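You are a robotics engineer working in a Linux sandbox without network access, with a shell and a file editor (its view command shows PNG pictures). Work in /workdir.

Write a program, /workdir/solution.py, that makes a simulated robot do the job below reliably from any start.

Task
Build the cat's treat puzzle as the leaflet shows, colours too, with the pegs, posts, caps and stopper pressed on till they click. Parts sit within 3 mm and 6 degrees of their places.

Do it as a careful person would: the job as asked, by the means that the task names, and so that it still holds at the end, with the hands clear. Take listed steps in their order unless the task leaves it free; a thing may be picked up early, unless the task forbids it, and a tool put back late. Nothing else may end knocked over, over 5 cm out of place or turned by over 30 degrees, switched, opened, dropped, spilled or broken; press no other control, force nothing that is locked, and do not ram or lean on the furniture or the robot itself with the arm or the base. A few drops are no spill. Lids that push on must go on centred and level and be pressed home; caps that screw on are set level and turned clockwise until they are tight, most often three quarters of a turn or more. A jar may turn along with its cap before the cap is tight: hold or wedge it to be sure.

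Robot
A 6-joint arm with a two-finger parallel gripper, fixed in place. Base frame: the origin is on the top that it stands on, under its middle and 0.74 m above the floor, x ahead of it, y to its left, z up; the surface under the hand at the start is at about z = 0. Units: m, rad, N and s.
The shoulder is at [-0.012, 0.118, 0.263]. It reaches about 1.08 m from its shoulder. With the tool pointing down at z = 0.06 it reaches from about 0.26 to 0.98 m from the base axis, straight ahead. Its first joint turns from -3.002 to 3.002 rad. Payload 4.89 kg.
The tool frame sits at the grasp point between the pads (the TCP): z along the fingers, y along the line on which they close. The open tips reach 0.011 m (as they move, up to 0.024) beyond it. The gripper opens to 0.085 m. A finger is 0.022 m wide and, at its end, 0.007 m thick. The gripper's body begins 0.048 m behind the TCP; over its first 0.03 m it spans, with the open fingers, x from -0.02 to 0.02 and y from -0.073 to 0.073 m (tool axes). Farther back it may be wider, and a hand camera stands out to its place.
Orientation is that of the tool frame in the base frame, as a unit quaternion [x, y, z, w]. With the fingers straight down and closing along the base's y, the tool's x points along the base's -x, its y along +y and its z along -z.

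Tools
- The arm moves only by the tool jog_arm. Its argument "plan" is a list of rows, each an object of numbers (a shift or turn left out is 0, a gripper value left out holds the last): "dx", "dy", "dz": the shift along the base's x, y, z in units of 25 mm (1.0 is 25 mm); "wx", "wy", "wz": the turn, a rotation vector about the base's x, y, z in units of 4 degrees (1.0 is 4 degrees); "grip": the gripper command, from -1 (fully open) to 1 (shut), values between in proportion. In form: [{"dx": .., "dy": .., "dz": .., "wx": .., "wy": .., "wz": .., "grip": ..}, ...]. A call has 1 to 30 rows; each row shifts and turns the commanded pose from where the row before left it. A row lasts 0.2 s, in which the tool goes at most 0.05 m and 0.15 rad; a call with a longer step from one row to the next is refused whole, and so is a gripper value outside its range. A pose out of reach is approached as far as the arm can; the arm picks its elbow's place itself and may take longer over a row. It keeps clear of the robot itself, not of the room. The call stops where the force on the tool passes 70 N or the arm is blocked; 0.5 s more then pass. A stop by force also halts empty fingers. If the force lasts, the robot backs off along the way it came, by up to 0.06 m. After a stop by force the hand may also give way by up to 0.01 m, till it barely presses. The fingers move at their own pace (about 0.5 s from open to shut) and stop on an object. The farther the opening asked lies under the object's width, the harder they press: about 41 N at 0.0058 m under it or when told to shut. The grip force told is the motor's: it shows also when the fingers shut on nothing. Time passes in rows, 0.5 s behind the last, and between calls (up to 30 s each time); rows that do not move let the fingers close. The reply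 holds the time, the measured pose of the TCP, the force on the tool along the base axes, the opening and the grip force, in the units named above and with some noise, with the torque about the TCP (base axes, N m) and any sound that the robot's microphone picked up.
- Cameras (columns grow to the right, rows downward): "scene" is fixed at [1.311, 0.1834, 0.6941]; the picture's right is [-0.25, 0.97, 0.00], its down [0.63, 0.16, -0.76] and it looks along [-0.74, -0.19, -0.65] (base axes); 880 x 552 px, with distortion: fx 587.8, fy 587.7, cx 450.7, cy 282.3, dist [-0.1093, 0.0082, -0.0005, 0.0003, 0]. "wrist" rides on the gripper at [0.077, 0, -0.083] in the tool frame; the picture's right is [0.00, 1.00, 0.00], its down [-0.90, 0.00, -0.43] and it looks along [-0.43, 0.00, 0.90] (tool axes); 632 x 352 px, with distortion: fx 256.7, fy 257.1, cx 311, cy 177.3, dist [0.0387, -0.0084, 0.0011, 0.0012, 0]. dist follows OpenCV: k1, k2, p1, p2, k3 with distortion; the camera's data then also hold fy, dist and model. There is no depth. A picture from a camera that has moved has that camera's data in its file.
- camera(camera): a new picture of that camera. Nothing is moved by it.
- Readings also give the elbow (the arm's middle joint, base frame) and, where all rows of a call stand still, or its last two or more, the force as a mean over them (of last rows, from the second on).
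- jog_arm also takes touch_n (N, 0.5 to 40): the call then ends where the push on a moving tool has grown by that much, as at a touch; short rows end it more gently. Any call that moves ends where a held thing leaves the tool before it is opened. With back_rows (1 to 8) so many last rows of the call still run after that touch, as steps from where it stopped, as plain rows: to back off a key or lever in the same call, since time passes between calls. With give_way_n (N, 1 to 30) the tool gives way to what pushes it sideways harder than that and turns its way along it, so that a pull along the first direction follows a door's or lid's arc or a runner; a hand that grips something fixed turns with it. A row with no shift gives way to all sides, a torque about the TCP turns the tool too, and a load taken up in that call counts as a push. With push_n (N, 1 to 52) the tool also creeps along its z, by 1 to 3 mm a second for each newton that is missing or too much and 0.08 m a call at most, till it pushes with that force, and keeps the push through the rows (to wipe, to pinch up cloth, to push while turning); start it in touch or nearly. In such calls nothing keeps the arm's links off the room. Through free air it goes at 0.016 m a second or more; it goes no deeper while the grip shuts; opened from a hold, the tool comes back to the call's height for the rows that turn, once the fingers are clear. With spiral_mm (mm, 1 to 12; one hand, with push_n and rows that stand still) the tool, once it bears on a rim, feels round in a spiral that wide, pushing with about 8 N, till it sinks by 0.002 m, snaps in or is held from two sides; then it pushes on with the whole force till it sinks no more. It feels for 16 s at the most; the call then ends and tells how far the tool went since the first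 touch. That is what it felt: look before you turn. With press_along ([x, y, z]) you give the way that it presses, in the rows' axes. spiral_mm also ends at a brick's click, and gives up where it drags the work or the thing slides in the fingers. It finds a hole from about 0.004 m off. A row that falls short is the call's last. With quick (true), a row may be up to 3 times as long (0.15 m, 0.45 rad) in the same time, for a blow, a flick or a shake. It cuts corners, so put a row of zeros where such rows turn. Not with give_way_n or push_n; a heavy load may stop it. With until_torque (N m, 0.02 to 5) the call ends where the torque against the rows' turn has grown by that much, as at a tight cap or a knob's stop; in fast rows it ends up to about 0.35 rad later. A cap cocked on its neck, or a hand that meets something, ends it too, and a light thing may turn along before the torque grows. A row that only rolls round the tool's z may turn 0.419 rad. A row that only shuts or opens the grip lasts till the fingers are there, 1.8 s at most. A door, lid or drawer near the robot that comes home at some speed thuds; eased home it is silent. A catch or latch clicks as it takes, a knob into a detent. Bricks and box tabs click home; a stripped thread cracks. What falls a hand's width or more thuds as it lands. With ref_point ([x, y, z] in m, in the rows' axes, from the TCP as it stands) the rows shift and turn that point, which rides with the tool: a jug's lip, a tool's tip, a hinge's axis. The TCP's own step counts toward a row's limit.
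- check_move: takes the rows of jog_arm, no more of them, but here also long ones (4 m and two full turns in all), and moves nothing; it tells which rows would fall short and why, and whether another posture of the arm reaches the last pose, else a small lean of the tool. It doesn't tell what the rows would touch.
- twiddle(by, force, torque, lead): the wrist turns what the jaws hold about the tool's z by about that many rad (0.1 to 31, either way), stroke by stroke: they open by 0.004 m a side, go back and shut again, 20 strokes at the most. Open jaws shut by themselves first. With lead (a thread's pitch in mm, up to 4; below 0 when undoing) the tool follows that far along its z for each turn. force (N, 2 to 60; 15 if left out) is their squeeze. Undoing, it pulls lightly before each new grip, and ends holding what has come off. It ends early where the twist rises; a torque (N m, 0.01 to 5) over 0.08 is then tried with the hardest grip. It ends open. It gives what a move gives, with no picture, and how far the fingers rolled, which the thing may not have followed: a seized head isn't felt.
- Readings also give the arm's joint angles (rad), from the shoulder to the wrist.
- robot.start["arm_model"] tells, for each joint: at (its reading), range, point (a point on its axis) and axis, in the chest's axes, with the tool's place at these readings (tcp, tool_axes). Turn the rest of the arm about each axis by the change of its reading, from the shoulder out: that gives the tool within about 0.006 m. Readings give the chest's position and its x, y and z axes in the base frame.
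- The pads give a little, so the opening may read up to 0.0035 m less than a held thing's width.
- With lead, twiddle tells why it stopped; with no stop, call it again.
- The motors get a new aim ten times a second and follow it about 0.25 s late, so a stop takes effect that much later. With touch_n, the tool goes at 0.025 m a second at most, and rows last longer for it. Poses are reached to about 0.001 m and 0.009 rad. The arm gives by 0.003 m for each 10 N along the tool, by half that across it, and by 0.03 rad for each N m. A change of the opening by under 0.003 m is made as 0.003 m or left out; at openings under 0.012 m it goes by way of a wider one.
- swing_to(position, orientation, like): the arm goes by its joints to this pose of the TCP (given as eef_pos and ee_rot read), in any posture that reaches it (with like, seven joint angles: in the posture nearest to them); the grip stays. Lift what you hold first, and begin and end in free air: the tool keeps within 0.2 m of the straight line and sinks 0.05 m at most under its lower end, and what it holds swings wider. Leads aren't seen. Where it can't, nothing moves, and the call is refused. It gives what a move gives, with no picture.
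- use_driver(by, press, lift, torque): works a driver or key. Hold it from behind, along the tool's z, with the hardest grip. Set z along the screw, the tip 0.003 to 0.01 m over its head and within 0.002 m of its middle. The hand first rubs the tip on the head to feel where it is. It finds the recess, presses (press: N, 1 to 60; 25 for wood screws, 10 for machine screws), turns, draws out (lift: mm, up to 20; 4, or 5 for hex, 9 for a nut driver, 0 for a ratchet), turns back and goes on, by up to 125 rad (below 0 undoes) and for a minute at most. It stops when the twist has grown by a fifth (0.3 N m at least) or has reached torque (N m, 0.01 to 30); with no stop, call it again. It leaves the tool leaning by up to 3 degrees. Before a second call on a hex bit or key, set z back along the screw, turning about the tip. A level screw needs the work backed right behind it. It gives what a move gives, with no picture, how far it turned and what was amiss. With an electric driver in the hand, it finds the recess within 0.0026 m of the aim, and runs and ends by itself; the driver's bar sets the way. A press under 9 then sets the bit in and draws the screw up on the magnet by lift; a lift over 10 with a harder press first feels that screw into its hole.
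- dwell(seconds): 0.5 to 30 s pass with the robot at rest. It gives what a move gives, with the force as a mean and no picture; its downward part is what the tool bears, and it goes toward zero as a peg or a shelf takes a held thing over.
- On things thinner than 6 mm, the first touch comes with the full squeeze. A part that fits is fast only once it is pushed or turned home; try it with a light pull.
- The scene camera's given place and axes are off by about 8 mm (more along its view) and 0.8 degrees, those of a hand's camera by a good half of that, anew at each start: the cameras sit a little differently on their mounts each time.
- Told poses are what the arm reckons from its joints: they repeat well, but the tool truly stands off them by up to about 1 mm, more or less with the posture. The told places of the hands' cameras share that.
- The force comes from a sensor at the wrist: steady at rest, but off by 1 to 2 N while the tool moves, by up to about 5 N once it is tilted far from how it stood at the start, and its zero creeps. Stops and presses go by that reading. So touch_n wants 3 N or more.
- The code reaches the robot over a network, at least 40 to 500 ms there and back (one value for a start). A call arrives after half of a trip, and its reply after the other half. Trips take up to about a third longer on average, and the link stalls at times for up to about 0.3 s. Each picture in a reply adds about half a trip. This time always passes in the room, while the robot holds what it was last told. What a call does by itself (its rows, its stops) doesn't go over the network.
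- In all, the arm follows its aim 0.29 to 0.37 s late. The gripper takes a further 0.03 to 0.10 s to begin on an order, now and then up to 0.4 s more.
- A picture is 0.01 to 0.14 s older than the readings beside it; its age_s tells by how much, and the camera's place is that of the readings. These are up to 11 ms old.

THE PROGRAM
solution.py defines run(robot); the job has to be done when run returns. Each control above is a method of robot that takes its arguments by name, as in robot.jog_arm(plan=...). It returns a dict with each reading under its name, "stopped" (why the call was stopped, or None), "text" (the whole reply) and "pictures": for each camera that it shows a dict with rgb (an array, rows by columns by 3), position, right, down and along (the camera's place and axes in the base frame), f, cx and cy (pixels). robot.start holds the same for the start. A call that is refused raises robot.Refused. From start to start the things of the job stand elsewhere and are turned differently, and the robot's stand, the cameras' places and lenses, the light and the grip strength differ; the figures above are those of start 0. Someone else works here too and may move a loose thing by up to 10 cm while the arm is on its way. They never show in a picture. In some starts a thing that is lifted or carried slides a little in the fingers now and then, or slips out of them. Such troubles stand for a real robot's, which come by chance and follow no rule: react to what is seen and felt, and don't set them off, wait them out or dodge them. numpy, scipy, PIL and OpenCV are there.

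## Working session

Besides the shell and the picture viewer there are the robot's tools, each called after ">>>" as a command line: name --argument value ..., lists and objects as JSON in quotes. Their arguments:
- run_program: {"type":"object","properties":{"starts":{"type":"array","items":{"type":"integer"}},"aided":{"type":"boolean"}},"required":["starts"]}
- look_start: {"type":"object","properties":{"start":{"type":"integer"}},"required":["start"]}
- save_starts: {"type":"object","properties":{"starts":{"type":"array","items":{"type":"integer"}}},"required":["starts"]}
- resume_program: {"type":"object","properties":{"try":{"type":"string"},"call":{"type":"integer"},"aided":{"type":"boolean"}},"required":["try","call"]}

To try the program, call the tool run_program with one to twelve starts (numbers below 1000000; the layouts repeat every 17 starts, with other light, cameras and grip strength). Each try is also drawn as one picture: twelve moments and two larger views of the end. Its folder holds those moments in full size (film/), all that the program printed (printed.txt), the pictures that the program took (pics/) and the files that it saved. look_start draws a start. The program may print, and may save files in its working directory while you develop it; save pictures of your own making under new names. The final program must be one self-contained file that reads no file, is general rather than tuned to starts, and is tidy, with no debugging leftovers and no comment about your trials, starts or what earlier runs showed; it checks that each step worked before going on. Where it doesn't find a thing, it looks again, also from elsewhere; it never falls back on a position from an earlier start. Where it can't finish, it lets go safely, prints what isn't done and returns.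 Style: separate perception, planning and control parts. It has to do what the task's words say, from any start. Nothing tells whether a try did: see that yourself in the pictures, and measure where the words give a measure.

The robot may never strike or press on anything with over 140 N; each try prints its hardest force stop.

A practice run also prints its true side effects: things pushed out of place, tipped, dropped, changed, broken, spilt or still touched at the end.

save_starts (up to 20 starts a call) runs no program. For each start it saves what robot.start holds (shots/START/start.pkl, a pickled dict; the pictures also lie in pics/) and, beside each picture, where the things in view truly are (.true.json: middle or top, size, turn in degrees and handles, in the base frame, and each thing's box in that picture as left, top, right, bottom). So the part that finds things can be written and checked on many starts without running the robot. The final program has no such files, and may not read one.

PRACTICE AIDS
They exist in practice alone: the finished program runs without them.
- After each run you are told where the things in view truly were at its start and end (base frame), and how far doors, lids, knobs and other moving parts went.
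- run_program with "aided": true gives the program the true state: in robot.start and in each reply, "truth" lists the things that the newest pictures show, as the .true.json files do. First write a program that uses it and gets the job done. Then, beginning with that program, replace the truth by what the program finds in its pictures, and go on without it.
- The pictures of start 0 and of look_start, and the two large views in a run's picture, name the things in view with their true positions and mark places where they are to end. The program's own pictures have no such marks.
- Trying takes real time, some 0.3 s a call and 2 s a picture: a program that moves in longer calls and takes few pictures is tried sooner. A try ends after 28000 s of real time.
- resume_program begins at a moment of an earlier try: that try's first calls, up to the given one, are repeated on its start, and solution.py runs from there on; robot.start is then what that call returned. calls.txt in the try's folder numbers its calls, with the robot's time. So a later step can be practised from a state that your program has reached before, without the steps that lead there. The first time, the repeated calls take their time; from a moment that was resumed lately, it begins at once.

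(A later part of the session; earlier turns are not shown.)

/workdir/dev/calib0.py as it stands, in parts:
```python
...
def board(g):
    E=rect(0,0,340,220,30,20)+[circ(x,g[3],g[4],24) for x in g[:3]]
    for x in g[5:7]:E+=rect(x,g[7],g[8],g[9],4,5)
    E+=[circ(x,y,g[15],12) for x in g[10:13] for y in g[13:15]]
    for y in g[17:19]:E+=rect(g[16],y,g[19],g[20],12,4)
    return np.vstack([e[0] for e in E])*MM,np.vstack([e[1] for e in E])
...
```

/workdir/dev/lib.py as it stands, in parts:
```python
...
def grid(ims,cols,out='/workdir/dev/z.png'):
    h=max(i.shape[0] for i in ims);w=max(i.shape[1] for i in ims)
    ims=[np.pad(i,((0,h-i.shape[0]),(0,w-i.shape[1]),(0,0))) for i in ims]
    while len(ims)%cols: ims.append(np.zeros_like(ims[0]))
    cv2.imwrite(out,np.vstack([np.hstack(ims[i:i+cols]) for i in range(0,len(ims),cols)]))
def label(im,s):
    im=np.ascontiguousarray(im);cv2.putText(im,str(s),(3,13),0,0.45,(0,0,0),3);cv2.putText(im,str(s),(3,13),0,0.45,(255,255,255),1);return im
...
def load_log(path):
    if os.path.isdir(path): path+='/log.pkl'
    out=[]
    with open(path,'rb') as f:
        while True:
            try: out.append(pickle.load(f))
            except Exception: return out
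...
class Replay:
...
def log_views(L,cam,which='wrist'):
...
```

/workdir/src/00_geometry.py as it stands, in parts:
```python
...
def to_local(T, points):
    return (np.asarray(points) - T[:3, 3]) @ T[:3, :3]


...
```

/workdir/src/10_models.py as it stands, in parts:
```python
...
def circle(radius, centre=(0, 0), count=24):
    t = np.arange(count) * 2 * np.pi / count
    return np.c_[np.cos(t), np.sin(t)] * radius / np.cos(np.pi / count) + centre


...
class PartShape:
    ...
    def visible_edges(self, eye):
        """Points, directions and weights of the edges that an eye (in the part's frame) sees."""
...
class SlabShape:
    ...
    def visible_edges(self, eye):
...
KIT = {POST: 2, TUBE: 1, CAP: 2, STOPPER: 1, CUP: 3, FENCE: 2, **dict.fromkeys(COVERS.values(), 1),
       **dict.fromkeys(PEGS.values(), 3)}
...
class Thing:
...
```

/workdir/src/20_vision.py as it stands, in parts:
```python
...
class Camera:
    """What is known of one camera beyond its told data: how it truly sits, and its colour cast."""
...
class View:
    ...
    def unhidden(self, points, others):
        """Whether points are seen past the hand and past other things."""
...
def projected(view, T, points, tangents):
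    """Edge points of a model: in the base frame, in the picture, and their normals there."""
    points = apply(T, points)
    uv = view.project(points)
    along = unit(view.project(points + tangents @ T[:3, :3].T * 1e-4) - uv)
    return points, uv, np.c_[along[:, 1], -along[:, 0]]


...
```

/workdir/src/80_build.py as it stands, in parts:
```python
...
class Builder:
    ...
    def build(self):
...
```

```bash
cd /workdir; cat src/40_motion.py src/50_grasps.py
```

```text
# ======================================================================================
# Planning: the arm, clearances and paths
# ======================================================================================

DOWN = np.diag([-1.0, 1.0, -1.0])                   # fingers down, closing along the base's y
WIDE = 0.085
CAMERA_PLACE = np.array([0.077, 0.0, -0.0825])       # the wrist camera in the tool frame
CAMERA_AXES = rot(Y * -25.4 * DEG) @ np.c_[Y, -X, Z]
ROW_SHIFT, ROW_TURN = 0.045, 0.14
CRUISE = 0.12                                       # the hand travels over this height, above any loose part


class Arm:
    """Closed-form kinematics of the arm in its elbow-up posture, and its links as balls."""

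    def __init__(self, model, chest):
        points, axes = np.array(model["point"]) + chest, np.array(model["axis"])
        self.shoulder = points[0]
        lateral = axes[1]
        in_plane = points - np.outer((points - self.shoulder) @ lateral, lateral)
        self.upper = np.linalg.norm(in_plane[3] - in_plane[1])
        self.fore = np.linalg.norm(in_plane[4] - in_plane[3])
        self.offset = (points[6] - self.shoulder) @ lateral
        self.wrist = (points[6] - points[5]) @ -axes[5]
        self.hand = (np.array(model["tcp"]) + chest - points[5]) @ axes[6]
        self.range = np.array(model["range"])[[0, 1, 3, 4, 5, 6]] + (0.13, -0.13)

    def solve(self, poses):
        """For each tool pose: whether it is in reach, the joint angles, and the links' balls (x, y, z, radius)."""
        poses = np.asarray(poses)
        x, z = poses[:, :3, 0], poses[:, :3, 2]
        hub = poses[:, :3, 3] - self.hand * z - self.shoulder
        radius = np.hypot(hub[:, 0], hub[:, 1])
        pan = np.arctan2(hub[:, 1], hub[:, 0]) - np.arcsin(np.minimum(self.offset / radius, 1))
        out = np.c_[np.cos(pan), np.sin(pan), 0 * pan]
        side = np.cross(Z, out)
        link = unit(np.cross(z, side))
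        knee = hub - self.wrist * link
        reach, height = (knee * out).sum(axis=1), knee[:, 2]
        cosine = (reach ** 2 + height ** 2 - self.upper ** 2 - self.fore ** 2) / (2 * self.upper * self.fore)
        elbow = np.arccos(np.clip(cosine, -1, 1))
        lift = np.arctan2(reach, height) - np.arctan2(self.fore * np.sin(elbow), self.upper + self.fore * np.cos(elbow))
        pitch = lift + elbow - np.arctan2(-link[:, 2], (link * out).sum(axis=1))
        swivel = np.arccos(np.clip((z * side).sum(axis=1), -1, 1))
        roll = np.arctan2(-(x * np.cross(z, link)).sum(axis=1), -(x * link).sum(axis=1))
        joints = np.c_[pan, lift, elbow, pitch, swivel, roll]
        fine = ((joints > self.range[:, 0]) & (joints < self.range[:, 1])).all(axis=1)
        fine &= (radius > self.offset + 0.03) & (np.abs(np.cos(swivel)) < 0.94)
        bend = self.upper * (np.sin(lift)[:, None] * out + np.cos(lift)[:, None] * Z)
        links = [(0.138 * side, 0.138 * side + bend, 0.058, 12), (bend + 0.007 * side, knee - 0.127 * side, 0.05, 10),
                 (knee - 0.16 * side, knee, 0.046, 5), (knee - 0.025 * link, hub, 0.046, 4),
                 (hub - 0.025 * z, hub + 0.08 * z, 0.046, 4)]
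        balls = [np.c_[self.shoulder + a + t * (b - a), np.full(len(poses), r)]
                 for a, b, r, count in links for t in np.linspace(0, 1, count)]
        return fine, joints, np.stack(balls, axis=1)


@functools.lru_cache(maxsize=None)
def hand_cloud(opening):
    """Points on the hand's edges and faces in the tool frame."""
    points = []
    for low, high in hand_boxes(opening):
        counts = np.ceil((high - low) / (0.006 if high[2] > 0 else 0.012)).astype(int) + 1
        index = np.indices(counts).reshape(3, -1).T
        points.append((low + index / (counts - 1) * (high - low))[((index == 0) | (index == counts - 1)).any(axis=1)])
    return np.concatenate(points)


class Room:
    """The things on the table as obstacles to the arm."""

    def __init__(self, arm, things):
        self.arm, self.things = arm, things
        self.parts = [t for t in things if isinstance(t.shape, PartShape)]
        self.slabs = [t for t in things if isinstance(t.shape, SlabShape)]
        self.tall = [t for t in self.slabs if t.shape is LEAFLET]

    def arm_room(self, poses):
        """Least gap between the links and what stands tall, or the hand and the arm; -1 out of reach."""
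        fine, _, balls = self.arm.solve(poses)
        room = (balls[..., 2] - balls[..., 3] - 0.07).min(axis=1)
        for thing in self.tall:
            room = np.minimum(room, (thing.distance(balls[:, 3:, :3]) - balls[:, 3:, 3]).min(axis=1))
        for low, high in STAND:
            room = np.minimum(room, (box_distance(balls[:, 22:, :3], low, high) - balls[:, 22:, 3]).min(axis=1))
        room = np.minimum(room, (np.linalg.norm(balls[..., :2] - POLE, axis=2) - balls[..., 3] - POLE_RADIUS).min(axis=1))
        lens = (np.asarray(poses) @ np.r_[CAMERA_PLACE - 0.016 * Z, 1])[:, None, :3]
        outer = np.concatenate([balls[:, 27:], np.concatenate([lens, np.full((len(lens), 1, 1), 0.025)], axis=2)], axis=1)
        for inner, rest in ((balls[:, :12], outer), (balls[:, 12:22], outer[:, -2:])):
            between = np.linalg.norm(inner[:, :, None, :3] - rest[:, None, :, :3], axis=3)
            room = np.minimum(room, (between - inner[:, :, None, 3] - rest[:, None, :, 3]).min(axis=(1, 2)) + 0.01)
        return np.where(fine, room, -1.0)

    def hand_room(self, tool, opening, enough=0.03):
        """Least gaps between the hand and the parts, and between the hand and what they rest on or beside."""
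        points = apply(tool, hand_cloud(round(opening, 3)))
        low = points[:, 2].min()
        ground = min([low, enough] + [t.distance(points).min() for t in (self.slabs if low < 0.025 + enough else self.tall)])
        if np.hypot(*tool[:2, 3]) < 0.5:
            ground = min([ground] + [box_distance(points, a, b).min() - 0.005 for a, b in STAND])
        boxes, room = hand_boxes(opening)[:, :, None], enough
        for part in self.parts if low < 0.125 + enough else ():
            if box_distance(to_local(tool, part.centre), boxes[:, 0], boxes[:, 1]).min() < part.shape.radius + room:
                skin = apply(inverse(tool) @ part.pose, part.shape.skin)
                room = min(room, box_distance(skin, boxes[:, 0], boxes[:, 1]).min())
        return room, ground

    def load_room(self, load, enough=0.03):
        """Least gap between a carried part and everything else."""
        points = apply(load.pose, load.shape.skin)
        near = [t for t in self.parts if np.linalg.norm(t.centre - load.centre) < t.shape.radius + load.shape.radius + enough]
        return min([points[:, 2].min(), enough] + [t.distance(points).min() for t in self.slabs + near])

    def free_room(self, tool, opening, load=None):
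        """Least gap around the hand and its load (a Thing given in the tool frame)."""
        room = min(self.hand_room(tool, opening))
        return min(room, self.load_room(Thing(load.shape, tool @ load.pose))) if load else room


def lean_and_yaw(R):
    """Splits a tool orientation into its lean from pointing down (a rotation vector) and its yaw."""
    lean = swing(-Z, R[:, 2])
    return rotvec(lean), yaw_of(lean.T @ R @ DOWN)


def tool_rotation(yaw, lean=(0, 0, 0)):
    return rot(lean) @ rot(Z * yaw) @ DOWN


def glide(start, goal, laps=0, pivot=None):
    """Poses from start to goal, a row apart, straight or round a pivot; the yaw may go the long way round."""
    (lean0, yaw0), (lean1, yaw1) = lean_and_yaw(start[:3, :3]), lean_and_yaw(goal[:3, :3])
    turn = wrap(yaw1 - yaw0) + 2 * np.pi * laps
    t = np.linspace(0, 1, 241)[:, None]
    places = start[:3, 3] + t * (goal[:3, 3] - start[:3, 3])
    if pivot is not None:
        a, b = (np.log(complex(*(T[:2, 3] - pivot[:2]))) for T in (start, goal))
        arc = np.exp(a + t[:, 0] * (b - a))
        places[:, :2] = np.c_[arc.real, arc.imag] + pivot[:2]
    turns = Rotation.from_rotvec(lean0 + t * (lean1 - lean0)) * Rotation.from_rotvec((yaw0 + t * turn) * Z)
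    effort = np.maximum(np.linalg.norm(np.diff(places, axis=0), axis=1) / ROW_SHIFT,
                        (turns[1:] * turns[:-1].inv()).magnitude() / ROW_TURN)
    count = int(np.ceil(effort.max() * len(effort) * 0.999))
    picks = np.round(np.arange(1, count + 1) * 240 / max(count, 1)).astype(int)
    return [pose(places[k], turns[k].as_matrix() @ DOWN) for k in picks]


def lowest_point(tool, opening, load=None):
    """Height of the lowest point of the hand and its load."""
    low = (hand_cloud(round(opening, 3)) @ tool[2, :3]).min() + tool[2, 3]
    return min(low, apply(tool @ load.pose, load.shape.skin)[:, 2].min()) if load else low


def over_parts(tool, opening, load=None):
    """The pose raised, if need be, so that the hand and its load clear all parts."""
    return shifted(tool, Z * max(CRUISE - lowest_point(tool, opening, load), 0))


def plan_path(room, start, goal, opening, load=None, margin=0.015):
    """Legs (lists of poses) of a clear way between two poses that are over all parts; None if there is none."""
    ends = np.array([start, goal])
    arm_ends, hand_ends = room.arm_room(ends), [room.free_room(T, opening, load) for T in ends]
    if arm_ends[1] < 0 or hand_ends[1] < 0:
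        return None

    def is_clear(leg, first):
        poses = np.array([first] + leg)
        away = np.array([[gap(T, end) for end in ends] for T in poses]) @ (0.4, 0.03)
        arm_need = np.minimum(0.012, (arm_ends - 0.003 + away / 8).min(axis=1))
        hand_need = np.minimum(margin, (np.array(hand_ends) - 0.002 + away / 8).min(axis=1))
        return (np.abs(np.diff(room.arm.solve(poses)[1], axis=0)).max(initial=0) < 0.6
                and (room.arm_room(poses) >= arm_need)[1:].all()
                and all(lowest_point(T, opening, load) > CRUISE - 0.005 and room.free_room(T, opening, load) >= need
                        for T, need in zip(leg, hand_need[1:])))

    def eased(T):
        """The pose moved toward the middle of the arm's reach."""
        outward = (T[:3, 3] - room.arm.shoulder) * (1, 1, 0)
        return shifted(T, unit(unit(outward) + 0.3 * X) * 0.6 - outward)

    roll = room.arm.solve(ends)[1][:, [0, 5]] @ (1, -1)
    laps = round((roll[1] - roll[0] - wrap(lean_and_yaw(goal[:3, :3])[1] - lean_and_yaw(start[:3, :3])[1])) / (2 * np.pi))
    lows = [lowest_point(T, opening, load) for T in ends]
    for detour, level in itertools.product((False, True), CRUISE + np.array([0, 0.015, 0.04, 0.08, 0.12, 0.17, 0.22, 0.28])):
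        a, b = (shifted(T, Z * max(level - low, 0)) for T, low in zip(ends, lows))
        c, d = (eased(a), eased(b)) if detour else (a, b)
        outer = [(glide(p, q), p) for p, q in ((start, a), (a, c), (d, b), (b, goal))]
        if all(is_clear(*leg) for leg in outer):
            for pivot in (None, room.arm.shoulder):
                cross = glide(c, d, laps, pivot)
                if is_clear(cross, c):
                    return [leg for leg in (outer[0][0], outer[1][0], cross, outer[2][0], outer[3][0]) if leg]
    return None


def travel(arm, start, goals):
    """A rough count of the rows from a pose to each of several."""
    joints = arm.solve(np.array([start, *goals]))[1]
    shift = np.linalg.norm(np.array(goals)[:, :3, 3] - start[:3, 3], axis=1)
    return np.maximum(shift / ROW_SHIFT, np.abs(joints[1:, 3:] - joints[0, 3:]).max(axis=1) / ROW_TURN)


def eyes_near(eye):
    """Places for the wrist camera at and near one, with their costs."""
    dodges = [rise * Z for rise in (0, 0.025, 0.05, 0.08, 0.12)]
    dodges += [sign * far * a + 0.02 * Z for a in (X, Y) for sign in (1, -1) for far in (0.05, 0.11)]
    return [(eye + dodge, 12 * np.linalg.norm(dodge)) for dodge in dodges]


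def eyes_round(point, things, earlier):
    """Places for the wrist camera round a point, with costs that favour a near, free sight unlike some earlier ones."""
    eyes = []
    for (out, up), turn in itertools.product(((0.11, 0.215), (0.06, 0.23), (0.18, 0.22), (0.13, 0.3)), range(0, 360, 30)):
        eye = np.r_[point[:2], up] + rot(Z * turn * DEG) @ X * out
        apart = min([angle_between(eye - point, e - point) for e in earlier] + [np.pi])
        hidden = any(t.hides(point[None], eye)[0] for t in things)
        eyes.append((eye, 12 * np.linalg.norm(eye - point) + 5 * ramp(apart, 45 * DEG, 0) + 3 * hidden))
    return eyes


def view_poses(room, start, eyes, points, yaws=None):
    """Tool poses that put the wrist camera at one of some places and show the points beside the fingers, best first."""
    if yaws is None:
        yaws = lean_and_yaw(start[:3, :3])[1] + np.arange(12) * 30 * DEG
    options = list(itertools.product(eyes, [tool_rotation(yaw) for yaw in yaws], (0.0, 0.2, 0.55)))
    places, cost = np.array([eye[0] for eye, _, _ in options]), np.array([eye[1] for eye, _, _ in options])
    R, slack = np.array([option[1] for option in options]), np.array([option[2] for option in options])
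    aim, sight = R @ CAMERA_AXES @ unit((0, -0.17, 1)), unit(points.mean(axis=0) - places)
    turn = np.maximum(np.arccos(np.clip((aim * sight).sum(axis=1), -1, 1)) - slack, 0)
    R = Rotation.from_rotvec(unit(np.cross(aim, sight)) * turn[:, None]).as_matrix() @ R
    seen = (points - places[:, None]) @ R @ CAMERA_AXES
    u, v = (seen[..., k] / np.maximum(seen[..., 2], 1e-3) for k in (0, 1))
    shown = (np.abs(u) < 1.05) & (v > -0.6) & (v < np.where(np.abs(u) < 0.27, 0.55, 0.09))
    poses = np.array([pose(place - r @ CAMERA_PLACE, r) for place, r in zip(places, R)])
    cost += 6 * (1 - shown.mean(axis=1)) + np.arccos(np.clip(-R[:, 2, 2], -1, 1)) + 0.04 * travel(room.arm, start, poses)
    cost[room.arm_room(poses) < 0.015] = np.inf
    for k in np.argsort(cost)[:np.isfinite(cost).sum()]:
        if lowest_point(poses[k], WIDE) > CRUISE and room.free_room(poses[k], WIDE) > 0.018:
            yield poses[k]


# ======================================================================================
# Planning: how to take a part and how to set it down
# ======================================================================================

MOST_LEAN = 62 * DEG
GAPS_TO_TAKE = ((8 * MM, 0.0), (5 * MM, 0.35), (3 * MM, 1.0))       # beside each pad, with its cost
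GAPS_TO_LEAVE = ((5 * MM, 0.0), (2.5 * MM, 0.4))


class Relief:
    """The heights of things round some points, grown by several margins: what a hand from above has to clear."""
    MARGINS = np.array([(0, -0.5), (1, 1), (2.5, 2), (4.5, 3.5), (8, 6)])       # sideways and upward, mm
    COSTS = np.array([np.inf, 6.0, 2.4, 1.1, 0.4, 0.0])

    def __init__(self, things, points):
        self.corner = points[:, :2].min(axis=0) - 0.24
        self.size = ((np.ptp(points[:, :2], axis=0) + 0.48) / MM).astype(int)
        height = np.zeros(self.size[::-1], np.float32)
        plates = [apply(t.pose, t.shape.outline) for t in things if t.shape in (BOARD, TRAY)]
        plates += [corners(low, high)[1::2] for low, high in STAND]
        for plate in sorted(plates, key=lambda plate: plate[0, 2]):
            cells = np.round((plate[:, :2] - self.corner) / MM).astype(np.int32)
            cv2.fillConvexPoly(height, cv2.convexHull(cells), float(plate[0, 2]))
        for thing in things:
            if thing.shape not in (BOARD, TRAY):
                surface, layer = apply(thing.pose, thing.shape.surface), np.zeros_like(height)
                np.maximum.at(layer.ravel(), self._cells(surface), surface[:, 2])
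                layer[[0, -1]] = layer[:, [0, -1]] = 0
                height = np.maximum(height, cv2.dilate(layer, np.ones((13, 13))) if thing.shape is LEAFLET else layer)
        self.grown = np.array([cv2.dilate(height, self._disc(r)).ravel() + up * MM for r, up in self.MARGINS], np.float32)

    @staticmethod
    def _disc(radius):
        steps = np.arange(-int(radius), int(radius) + 1)
        return (np.hypot(*np.meshgrid(steps, steps)) <= radius + 0.01).astype(np.uint8)

    def _cells(self, points):
        u, v = (np.clip((points[..., k] - self.corner[k]) / MM + 0.5, 0, self.size[k] - 1).astype(np.int32) for k in (0, 1))
        return v * self.size[0] + u

    def clears(self, points):
        return points[..., 2] > self.grown[1, self._cells(points)]

    def tightness(self, tools, opening):
        """For each tool pose, a cost for how near the hand comes to anything."""
        cloud, level = hand_cloud(round(opening, 3)).astype(np.float32), np.full(len(tools), len(self.MARGINS))
        for piece in (cloud[cloud[:, 2] > 0], cloud[cloud[:, 2] <= 0]):
            alive = np.flatnonzero(level)
            for rows in np.array_split(alive, len(alive) // 500 + 1):
                T = tools[rows].astype(np.float32)
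                points = piece @ T[:, :3, :3].transpose(0, 2, 1) + T[:, None, :3, 3]
                cells = self._cells(points)
                i, j = np.nonzero(points[..., 2] < self.grown[-1, cells])
                np.minimum.at(level, rows[i], (points[i, j, 2] > self.grown[:, cells[i, j]]).sum(axis=0))
        return self.COSTS[level]


@dataclass(eq=False)
class Grasps:
    """Ways to hold a part by one pinch: tool poses in the part's frame, and their costs."""
    pinch: Pinch
    poses: np.ndarray
    costs: np.ndarray


def pad_contact(patch, tips, x, z):
    """For pads with their tips at some points: how many of a patch's points they cover, over what extent and where."""
    u, v = (patch @ x)[None] - (tips @ x)[:, None], (tips @ z)[:, None] - (patch @ z)[None]
    covered = (np.abs(u) < 9.6 * MM) & (v > 1.4 * MM) & (v < 34 * MM)
    share = covered / np.maximum(covered.sum(axis=1, keepdims=True), 1)
    middle = share @ patch
    extent = np.sqrt(12 * np.maximum(share @ (patch ** 2).sum(axis=1) - (middle ** 2).sum(axis=1), 0))
    return covered.sum(axis=1), extent, (share * u).sum(axis=1), middle


@functools.lru_cache(maxsize=None)
def grasps_of(shape, pinch):
    low, high = np.array(pinch.low) * MM, np.array(pinch.high) * MM
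    endwise, beyond = pinch.line[2] != 0, 13 * MM * (1 - np.abs(pinch.line))
    step = 1.5 * MM if shape.is_round else 2.5 * MM
    patch, tips = lattice(low, high, step * 2 / 3), lattice(low - beyond, high + beyond, step)
    full_count = len(lattice(np.zeros(3), np.minimum(high - low, 19 * MM), step * 2 / 3))
    full_extent = min(20 * MM, 0.9 * np.linalg.norm(high - low))
    cloud = hand_cloud(round((pinch.width + 4) * MM, 4))
    cloud = cloud[cloud[:, 2] > -60 * MM]
    poses, costs = [], []
    for pitch in [0] if endwise else np.arange(-180, 180, 5) * DEG:
        z = rot(pinch.line * pitch) @ (X if endwise else -Z)
        R = np.c_[np.cross(pinch.line, z), pinch.line, z]
        count, extent, aside, middle = pad_contact(patch, tips, R[:, 0], z)
        cost = (pinch.penalty + 2 * ramp(extent, full_extent, 0) + 3.5 * ramp(count, full_count, 0) + 50 * np.abs(aside)
                + 70 * np.hypot(*middle[:, :2].T) + 0.3 * (pitch != 0) + np.arccos(abs(np.cos(pitch))))
        keep = np.flatnonzero(extent > 0.38 * full_extent)
        origins = tips[keep] - tip_reach(pinch.width * MM) * z
        free = shape.distance((origins[:, None] + cloud @ R.T).reshape(-1, 3)).reshape(len(keep), -1).min(axis=1) > 0.9 * MM
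        poses += [pose(origin, R) for origin in origins[free]]
        costs += list(cost[keep[free]])
    return Grasps(pinch, np.array(poses), np.array(costs))


def straddles(part, tool, width, opening):
    """Whether only the pads meet a part when the hand comes down over it and closes."""
    skin = apply(part.pose, part.shape.surface[::5])
    for rise, spread_to in [(0, width + 4 * MM)] + [(h * MM, opening) for h in (0, 8, 18, 30, 45)]:
        boxes = hand_boxes(round(spread_to, 4))[:, :, None]
        if box_distance(to_local(tool, skin - rise * Z), boxes[:, 0], boxes[:, 1]).min() < 0.3 * MM:
            return False
    return True


@dataclass(eq=False)
class Goal:
    """A pose to bring a part into: its place on the board, or a free spot."""
    pose: np.ndarray
    place: Place = None
    cost: float = 0.0


@dataclass(eq=False)
class Stop:
    """A pose of the hand at which it closes on a part or lets go of it."""
    cost: float
    part: Thing
    pinch: Pinch
    tool: np.ndarray
    opening: float
    goal: Goal

    @property
    def hover(self):
        """The pose over this one in which the fingertips clear the part."""
        top = apply(self.part.pose, self.part.shape.skin)[:, 2].max()
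        return shifted(self.tool, Z * max(top + 0.012 - lowest_point(self.tool, self.opening), 0.02))


def lean_costs(tools):
    lean = np.arccos(np.clip(-tools[:, 2, 2], -1, 1))
    return np.where(lean < MOST_LEAN, 0.2 * lean + 0.7 * lean ** 2 + 5 * np.abs(tools[:, 2, 1]), np.inf)


def rough_costs(relief, frames, grasps):
    """For each pose of a part and each grasp, a cost no higher than that of the stop, from a few corners of the hand."""
    boxes = hand_boxes(grasps.pinch.width * MM)
    outmost = np.concatenate([corners(*box)[1::2] for box in boxes[[0, 1, 6, 7, 14, 15]]])
    costs = np.array([lean_costs(T @ grasps.poses) for T in frames])
    for T, row in zip(frames, costs):
        alive = np.flatnonzero(np.isfinite(row))
        tools = T @ grasps.poses[alive]
        row[alive[~relief.clears(outmost @ tools[:, :3, :3].transpose(0, 2, 1) + tools[:, None, :3, 3]).all(axis=1)]] = np.inf
    return costs


def stop_costs(room, relief, tools, width, gaps):
    """The cost of stopping in each of some tool poses with a part between the pads, and the best opening there."""
    cost, opening = lean_costs(tools), np.zeros(len(tools))
    openings = np.array([min(width + 2 * side, WIDE) for side, _ in gaps])
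    for rise in (0, 0.07):
        alive = np.flatnonzero(np.isfinite(cost))
        if len(alive):
            arm_room = room.arm_room(tools[alive] + pose(rise * Z) - np.eye(4))
            cost[alive] += np.where(arm_room > 0.004, ramp(arm_room, 0.04, 0), np.inf)
    alive = np.flatnonzero(np.isfinite(cost))
    shut = relief.tightness(tools[alive], width)
    cost[alive[np.isinf(shut)]] = np.inf
    alive, shut = alive[np.isfinite(shut)], shut[np.isfinite(shut)]
    options = np.array([np.maximum(relief.tightness(tools[alive], o), shut) + extra for o, (_, extra) in zip(openings, gaps)])
    cost[alive] += options.min(axis=0)
    opening[alive] = openings[options.argmin(axis=0)]
    return cost, opening


def plan_pickups(room, start, part, goals):
    """Stops at which a part can be taken so that it can be left at one of some goals; the best come first."""
    if not goals:
        return
    goal_poses, goal_costs = np.array([g.pose for g in goals]), np.array([g.cost for g in goals])
    here, there = Relief(room.things, part.centre[None]), Relief(room.things, goal_poses[:, :3, 3])
    frame = part.pose
    if part.shape.is_round and 3 * DEG < part.tilt < 177 * DEG:
        frame = pose(frame[:3, 3], swing(frame[:3, 1], np.cross(Z, frame[:3, 2])) @ frame[:3, :3])
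        frame = part.pose @ flat_pose(0, 0, 0, yaw_of(inverse(part.pose) @ frame))
    frames = frame @ np.array(part.shape.spins)
    batches = []
    for grasps in (grasps_of(part.shape, pinch) for pinch in part.shape.pinches):
        bound = grasps.costs + rough_costs(here, frames, grasps)
        usable = np.isfinite(bound).any(axis=0)
        leaving = rough_costs(there, goal_poses, Grasps(grasps.pinch, grasps.poses[usable], None)) + goal_costs[:, None]
        bound[:, usable] += leaving.min(axis=0)
        order = np.argsort(bound, axis=None)[:min(np.isfinite(bound).sum(), 40000)]
        batches += [(bound.flat[order[k]], grasps, np.unravel_index(order[k:k + 400], bound.shape)) for k in range(0, len(order), 400)]
    found = []
    for bound, grasps, (spins, picks) in sorted(batches, key=lambda batch: batch[0]) + [(np.inf, None, (None, None))]:
        while found and found[0].cost <= bound + 0.3:
            stop = found.pop(0)
            if straddles(stop.part, stop.tool, stop.pinch.width * MM, stop.opening):
                yield stop
        if grasps is None:
            return
        width, tools = grasps.pinch.width * MM, frames[spins] @ grasps.poses[picks]
        costs, openings = stop_costs(room, here, tools, width, GAPS_TO_TAKE)
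        costs += grasps.costs[picks] + 0.01 * travel(room.arm, start, tools) + np.where(costs < Relief.COSTS[1], 0, np.inf)
        cheapest = np.argsort(costs)[:np.isfinite(costs).sum()]
        cheapest = cheapest[np.sort(np.unique(picks[cheapest], return_index=True)[1])[:20]]
        for k in cheapest:
            ends = goal_poses @ grasps.poses[picks[k]]
            leaving = stop_costs(room, there, ends, width, GAPS_TO_LEAVE)[0]
            leaving += goal_costs + 0.01 * travel(room.arm, tools[k], ends) + np.where(leaving < Relief.COSTS[1], 0, np.inf)
            if np.isfinite(leaving).any():
                found.append(Stop(costs[k] + leaving.min(), Thing(part.shape, frames[spins[k]]), grasps.pinch, tools[k],
                                  openings[k], goals[leaving.argmin()]))
        found.sort(key=lambda stop: stop.cost)


def plan_deliveries(room, start, load, pinch, goals):
    """Stops at which a held part (a Thing in the tool frame) is at one of some goals; the best come first."""
    if not goals:
        return
    goal_poses, width = np.array([g.pose for g in goals]), pinch.width * MM
    tools = goal_poses @ inverse(load.pose)
    costs, openings = stop_costs(room, Relief(room.things, goal_poses[:, :3, 3]), tools, width, GAPS_TO_LEAVE)
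    costs += np.array([g.cost for g in goals]) + 0.01 * travel(room.arm, start, tools)
    for k in np.argsort(costs)[:np.isfinite(costs).sum()]:
        yield Stop(costs[k], Thing(load.shape, goal_poses[k]), pinch, tools[k], openings[k], goals[k])


def home_goals(table, part, places):
    """The poses in which a part sits in one of some places, if no other loose part lies there."""
    return [Goal(table.home(place).pose @ spin, place) for place in places
            if place.shape is part.shape and set(table.in_the_way(place)) <= {part} for spin in part.shape.spins]


def parking_goals(shape, spots, most_tilt=np.pi):
    """The poses in which a part can be put down at some free spots; the nearer upright, the better."""
    goals = []
    axes = [Y, -Y] if shape.is_round else [Y, -Y, X, -X]
    for (rank, spot), tilt, turn in itertools.product(enumerate(spots), shape.tilts, range(0, 360, 30)):
        for axis in (axes if tilt else axes[:1]) if tilt * DEG <= most_tilt else ():
            R = rot(Z * turn * DEG) @ rot(axis * tilt * DEG)
            goals.append(Goal(pose(spot - R @ shape.centre * (1, 1, 0) - Z * shape.lowest(R), R), None, 0.2 * rank + tilt / 25))
    return goals


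def plan_presses(room, start, part):
    """Tool poses in which the shut fingertips stand on the middle of a seated part; the best come first."""
    top = apply(part.pose, Z * part.shape.high[2])
    yaws = yaw_of(part.pose) + np.arange(0, 360, 15) * DEG
    tools = np.array([pose(top + Z * tip_reach(0), tool_rotation(yaw)) for yaw in yaws])
    costs = stop_costs(room, Relief(room.things, top[None]), tools + pose(-2 * MM * Z) - np.eye(4), 0.0, [(0.0, 0.0)])[0]
    costs += 0.03 * travel(room.arm, start, tools) + (0 if part.shape.is_round else np.abs(np.cos(yaws - yaws[0])))
    return tools[np.argsort(costs)[:np.isfinite(costs).sum()]]


def centred(load, pinch):
    """A part's pose in the tool frame once the pads have drawn it into their middle."""
    middle = (np.array(pinch.low) + pinch.high) / 2 * MM
    R = swing(load.pose[:3, :3] @ pinch.line, Y) @ load.pose[:3, :3]
    return pose(apply(load.pose, middle) * (1, 0, 1) - R @ middle, R)
```

```bash
cd /workdir; cp -r src dev/src_014; cat > dev/cap_loads.py <<'EOF'
import sys,pickle
exec(open('/workdir/dev/lib.py').read())
run_=sys.argv[1]
rob=Replay(run_)
caps=[]
_fl=fit_load
def fit_load(load,view,others):
    r=_fl(load,view,others)
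    caps.append(dict(call=rob.count,shape=load.shape.name,prior=load.pose,post=r.pose,score=r.score,mount=view.camera.mount,gains=view.camera.gains,pinch=b.pilot.pinch.width,board=b.table.board.pose))
    return r
print=lambda *a,**k:None
b=Builder(rob)
try: b.build()
except EndOfLog as e: sys.stdout.write('end %s\n'%e)
pickle.dump(caps,open(run_+'/loads.pkl','wb'))
sys.stdout.write('%d caps, count %d\n'%(len(caps),rob.count))
EOF
export OMP_NUM_THREADS=1; (time python dev/cap_loads.py runs/014_start6) 2>&1 | tail -5 & (python dev/cap_loads.py runs/014_start11) 2>&1 | tail -3; wait
```

```text
39 caps, count 1009
52 caps, count 1219

real	2m16.876s
user	2m14.842s
sys	0m0.973s
```

```bash
cd /workdir; cat > dev/show_loads.py <<'EOF'
exec(open('/workdir/dev/lib.py').read())
run_=sys.argv[1];calls=[int(a) for a in sys.argv[2:]]
L=load_log(run_);caps=pickle.load(open(run_+'/loads.pkl','rb'))
SH={s.name:s for s in KIT}
cam=Camera();cam.mount=caps[0]['mount'];cam.gains=caps[0]['gains'];cam.calibrated=True
V={v.call:v for v in log_views(L,cam)}
ims=[]
for c in caps:
    if c['call'] not in calls: continue
    v=V[c['call']];s=SH[c['shape']]
    k=2.5
    im=cv2.resize(v.rgb[:,:,::-1],None,fx=k,fy=k,interpolation=cv2.INTER_CUBIC)
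    for T,col in ((c['prior'],(255,0,255)),):
        t=Thing(s,v.tool@T)
        P,tg,w=s.visible_edges(to_local(t.pose,v.eye));P,uv,n=projected(v,t.pose,P,tg)
        ok=v.unhidden(P,[])
        for q in uv[ok]: cv2.circle(im,(int((q[0]+.5)*k),int((q[1]+.5)*k)),1,col,-1)
    im=im[int(100*k):int(290*k),int(235*k):int(395*k)]
    ims.append(label(im,f"{c['call']} {c['shape']} {c['score']:.2f}"))
grid(ims,4)
EOF
export OMP_NUM_THREADS=1; python - <<'EOF'
import pickle
for r in ('014_start6','014_start11'):
    print([(c['call'],c['shape'][:5]) for c in pickle.load(open(f'/workdir/runs/{r}/loads.pkl','rb'))])
EOF
python dev/show_loads.py runs/014_start6 540 559 564 597 718 723 862 867
```

```text
[(58, 'post'), (90, 'post'), (123, 'tube'), (153, 'cap'), (157, 'cap'), (190, 'cap'), (195, 'cap'), (226, 'stopp'), (228, 'stopp'), (257, 'cup'), (286, 'cup'), (321, 'cup'), (351, 'yello'), (415, 'blue '), (446, 'red c'), (477, 'fence'), (509, 'fence'), (540, 'short'), (548, 'short'), (559, 'short'), (564, 'short'), (597, 'tall '), (605, 'tall '), (613, 'tall '), (622, 'tall '), (692, 'short'), (718, 'short'), (723, 'short'), (777, 'tall '), (806, 'tall '), (817, 'tall '), (821, 'tall '), (862, 'short'), (867, 'short'), (900, 'tall '), (908, 'tall '), (918, 'tall '), (922, 'tall '), (968, 'tall '), (977, 'tall '), (985, 'tall '), (994, 'tall '), (1065, 'tall '), (1091, 'tall '), (1099, 'tall '), (1108, 'tall '), (1114, 'tall '), (1122, 'tall '), (1135, 'tall '), (1171, 'short'), (1180, 'short'), (1188, 'short')]
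[(59, 'post'), (93, 'post'), (123, 'tube'), (154, 'cap'), (158, 'cap'), (193, 'cap'), (224, 'stopp'), (253, 'cup'), (281, 'cup'), (315, 'cup'), (343, 'yello'), (371, 'blue '), (403, 'red c'), (433, 'fence'), (465, 'fence'), (503, 'short'), (570, 'short'), (617, 'short'), (623, 'short'), (633, 'short'), (668, 'short'), (702, 'tall '), (714, 'tall '), (723, 'tall '), (734, 'tall '), (800, 'short'), (826, 'short'), (830, 'short'), (839, 'short'), (844, 'short'), (855, 'short'), (859, 'short'), (895, 'short'), (903, 'short'), (939, 'tall '), (966, 'short'), (976, 'short'), (985, 'short'), (995, 'short')]
```

View /workdir/dev/z.png

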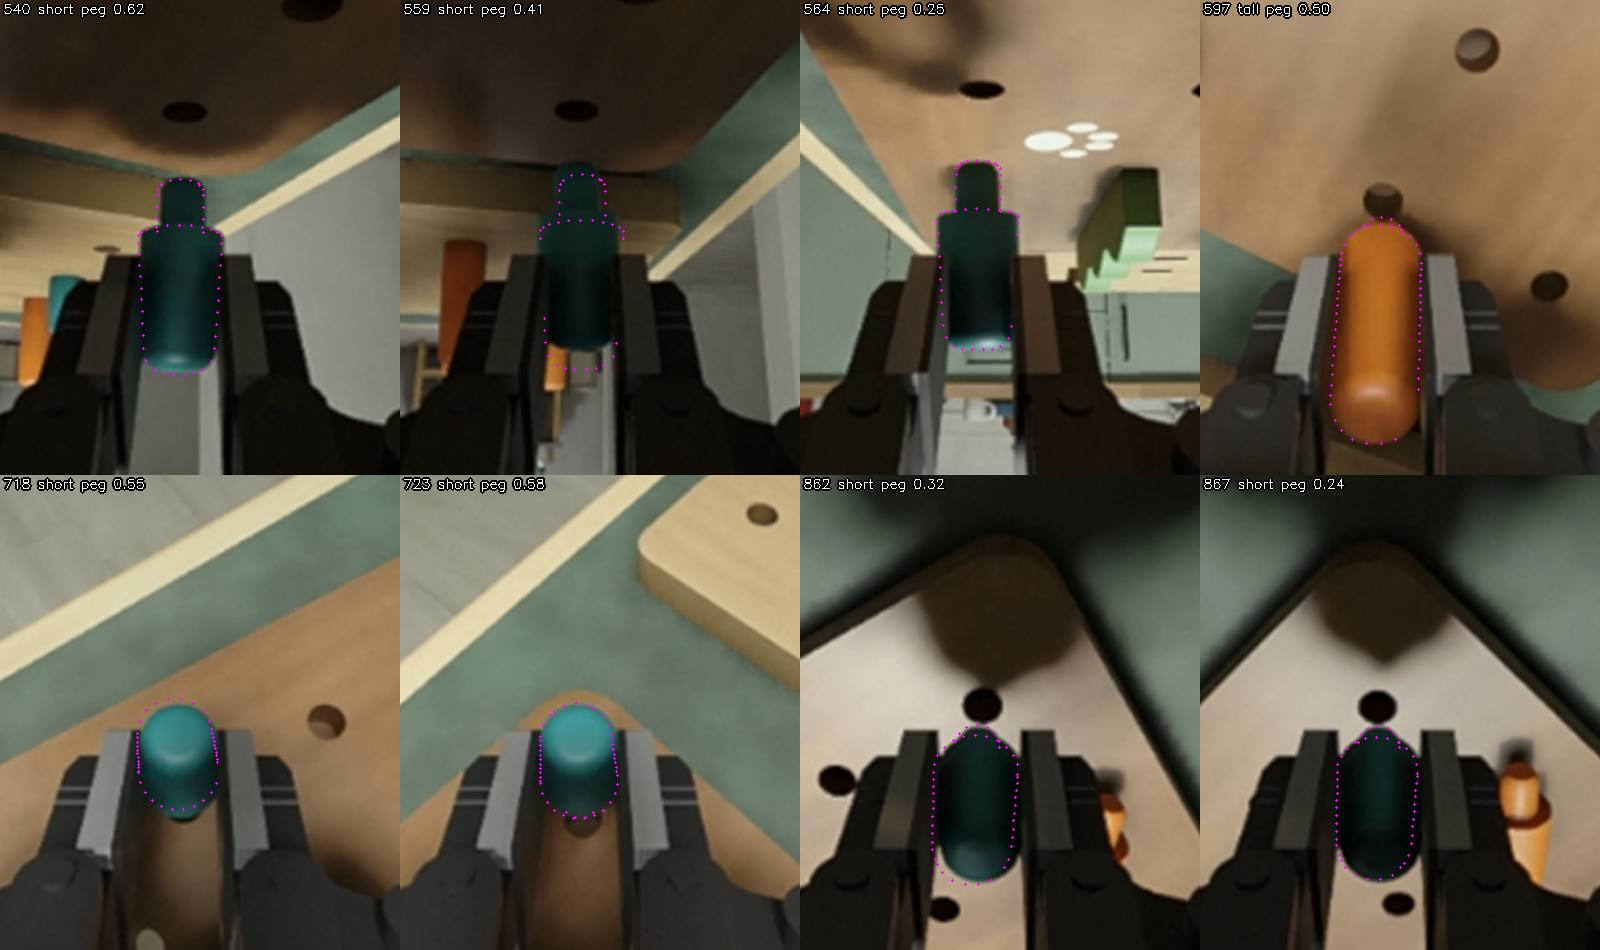

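```bash
cd /workdir; export OMP_NUM_THREADS=1; python dev/show_loads.py runs/014_start6 153 190 226 351 692 806 817 900; grep -E "^\[(153|157|190|195|226|228)\] +load" runs/014_start6/printed.txt | cut -c1-200;  grep -E "load|touch|SPIRAL|push|seat|setback|slipped|park|press|verify|grip" runs/014_start11/printed.txt | sed -n '1,60p' | cut -c1-170
```

```text
[153]       load 0.41 [-0.55  0.04 -0.39] [ 0.   -0.04 -0.  ] | free 0.52 [-3.94  0.08  4.8 ] [-0.   -0.05  0.01] 70
[157]       load 0.62 [0.15 0.08 0.11] [-0.01 -0.    0.01] | free 0.61 [0.19 0.08 0.13] [-0.01  0.09  0.01] 60
[190]       load 0.47 [-0.41 -0.02 -0.08] [ 0.    0.06 -0.  ] | free 0.67 [-2.99  0.08  2.86] [ 0.   -0.63 -0.  ] 70
[195]       load 0.67 [ 0.36 -0.13  0.36] [-0.  0. -0.] | free 0.67 [ 0.04 -0.11  0.87] [ 0.   -0.06 -0.  ] 70
[226]       load 0.56 [-0.41  0.02  0.17] [ 0.    0.21 -0.  ] | free 0.72 [-2.51 -0.12  2.81] [-0.   -1.94  0.  ] 72
[228]       load 0.72 [-0.35  0.14 -0.15] [ 0.    0.01 -0.  ] | free 0.72 [-0.53  0.14  0.03] [ 0.   -0.24 -0.  ] 68
[55]       grip 12.0 [ 0.37  0.6  -0.35] [-0.08  0.05 -0.29]
[58]    seat (140, 56, 8) cost 0.0 lean 0
[59]       load 0.73 [-0.53 -0.11  0.26] [ 0.   -0.67  0.02] | free 0.75 [-0.98 -0.09  0.45] [ 0.   -0.94  0.03] 177
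[63]       touch 1.0 [0.4 0.8 1. ] False
[64]       push 14 0.8 [-1.65  2.95 12.2 ] False
[65]       push 26 -0.2 [-4.9   6.46 23.38] True
[71]       verify 0.7 174 [-0.18 -0.36 -0.01] 0.6
[88]       grip 12.0 [-0.72  0.    0.47] [-0.1  -0.35  0.51]
[91]    seat (70, 56, 8) cost 0.1 lean 0
[93]       load 0.75 [-0.08 -0.11  0.12] [ 0.   -0.55  0.06] | free 0.76 [-0.03 -0.12 -0.13] [ 0.   -0.67  0.06] 179
[96]       touch 1.1 [0.  0.1 0.3] False
[97]       push 14 -0.3 [-1.28  2.71 11.52] True
[103]       verify 0.79 176 [-0.37 -0.32 -0.02] 0.7
[119]       grip 31.9 [0.02 0.04 0.14] [ 0.1   0.29 -0.14]
[122]    seat (105, 56, 37.3) cost 0.1 lean 5
[123]       load 0.6 [ 0.15  0.12 -0.53] [-0.01 -0.21 -0.01] | free 0.62 [ 0.39  0.1  -0.95] [-0.   -0.36  0.  ] 348
[126]       touch 12.7 [-0.1  1.3  0. ] False
[127]       SPIRAL 0.8 [-1.19  0.14] [-0.14  2.65  6.44] False stopped in row 5: it sank and bears again, or is held from two sides; the commanded pose is now the measure
[128]       push 14 0.4 [-2.46  3.6  11.91] False
[133]       verify 0.58 346 [-0.17 -0.04  0.12] 0.6
[150]       grip 36.7 [ 0.5  -0.55  0.63] [ 0.06 -0.2  -0.48]
[153]    seat (140, 56, 88) cost 1.1 lean 0
[154]       load 0.48 [-0.26  0.08  0.05] [0.  0.1 0. ] | free 0.58 [-2.06  0.04  2.6 ] [-0.01  0.53  0.01] 70
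[157]    seat (140, 56, 88) cost 1.1 lean 1
[158]       load 0.57 [ 0.04  0.05 -0.01] [-0.01  0.01  0.01] | free 0.59 [ 0.54  0.08 -0.6 ] [-0.01  0.4   0.01] 70
[160]       touch 7.5 [-0.2 -0.5  0.7] False
[161]       SPIRAL 0.9 [-2.1   1.24] [-0.8   0.11  7.5 ] False stopped in row 5: it sank and bears again, or is held from two sides; the commanded pose is now the measure
[162]       push 14 0.6 [-2.78  1.57 11.71] False
[163]       push 26 -0.4 [-5.45  4.72 23.35] True
[168]       verify 0.27 70 [-0.02  0.29  0.  ] 0.1
[176]       verify again 0.66 187 [-0.32  1.15  1.99] 2.2
[189]       grip 36.7 [ 0.21 -0.11  0.52] [-0.   -0.07 -0.56]
[192]    seat (70, 56, 88) cost 1.2 lean 5
[193]       load 0.57 [0.33 0.04 0.52] [-0.   -0.09  0.  ] | free 0.66 [-0.7   0.09  1.64] [-0.01 -1.79  0.02] 70
[197]       touch 8.6 [ 0.6 -0.2  0.7] False
[198]       SPIRAL 1.9 [-1.15  0.79] [-0.07  0.29  7.34] False stopped in row 5: it sank and bears again, or is held from two sides; the commanded pose is now the measure
[199]       push 14 1.4 [-0.95  1.58 11.84] False
[200]       push 26 0.5 [-4.13  5.49 23.82] True
[206]       verify 0.61 70 [-0.88  0.01  0.19] 0.1
[221]       grip 31.7 [ 0.19 -0.03  1.26] [0.16 0.12 0.24]
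[223]    seat (105, 56, 94.3) cost 1.2 lean 0
[224]       load 0.6 [0.41 0.09 0.4 ] [ 0.   -0.03 -0.  ] | free 0.62 [-0.44  0.13  1.4 ] [ 0.   -1.74  0.  ] 68
[226]       touch 1.1 [0.5 0.2 0.6] False
[227]       push 14 -0.2 [-1.69  1.49 11.2 ] True
[233]       verify 0.73 67 [ 0.28  0.04 -0.07] 0.1
[249]       grip 41.3 [0.01 0.19 1.85] [-0.27  0.16  0.98]
[252]    seat (-128, 62, 10) cost 0.4 lean 0
[253]       load 0.66 [ 0.18  0.04 -0.26] [-0.   -0.51 -0.  ] | free 0.68 [ 0.38  0.02 -0.57] [-0.01 -0.77 -0.  ] 163
[256]       touch -0.1 [0.  0.5 1.5] False
[257]       push 14 -0.1 [-1.16  3.48 11.95] False
[261]       verify 0.73 121 [-0.15 -0.14  0.17] 0.3
[276]       grip 41.5 [-0.12 -0.2   0.84] [ 0.29 -0.67  0.09]
[279]    seat (-62, 62, 10) cost 0.5 lean 0
[281]       load 0.63 [ 0.    0.2  -0.69] [-0.   -0.52 -0.  ] | free 0.67 [ 0.51  0.19 -1.28] [-0.01 -0.61 -0.  ] 164
[284]       touch 0.6 [ 0.3 -0.3  1. ] False
[285]       push 14 0.4 [ 0.94  1.62 12.31] False
[291]       verify 0.67 121 [-0.12  0.04  0.19] 0.3
[310]       grip 41.5 [-0.03  0.13  0.25] [-0.18  0.11 -0.26]
[313]    seat (4, 62, 10) cost 1.2 lean 0
[315]       load 0.66 [-0.58  0.1  -0.78] [ 0.01 -0.37  0.  ] | free 0.68 [-0.49  0.09 -0.97] [ 0.   -0.45  0.  ] 165
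```

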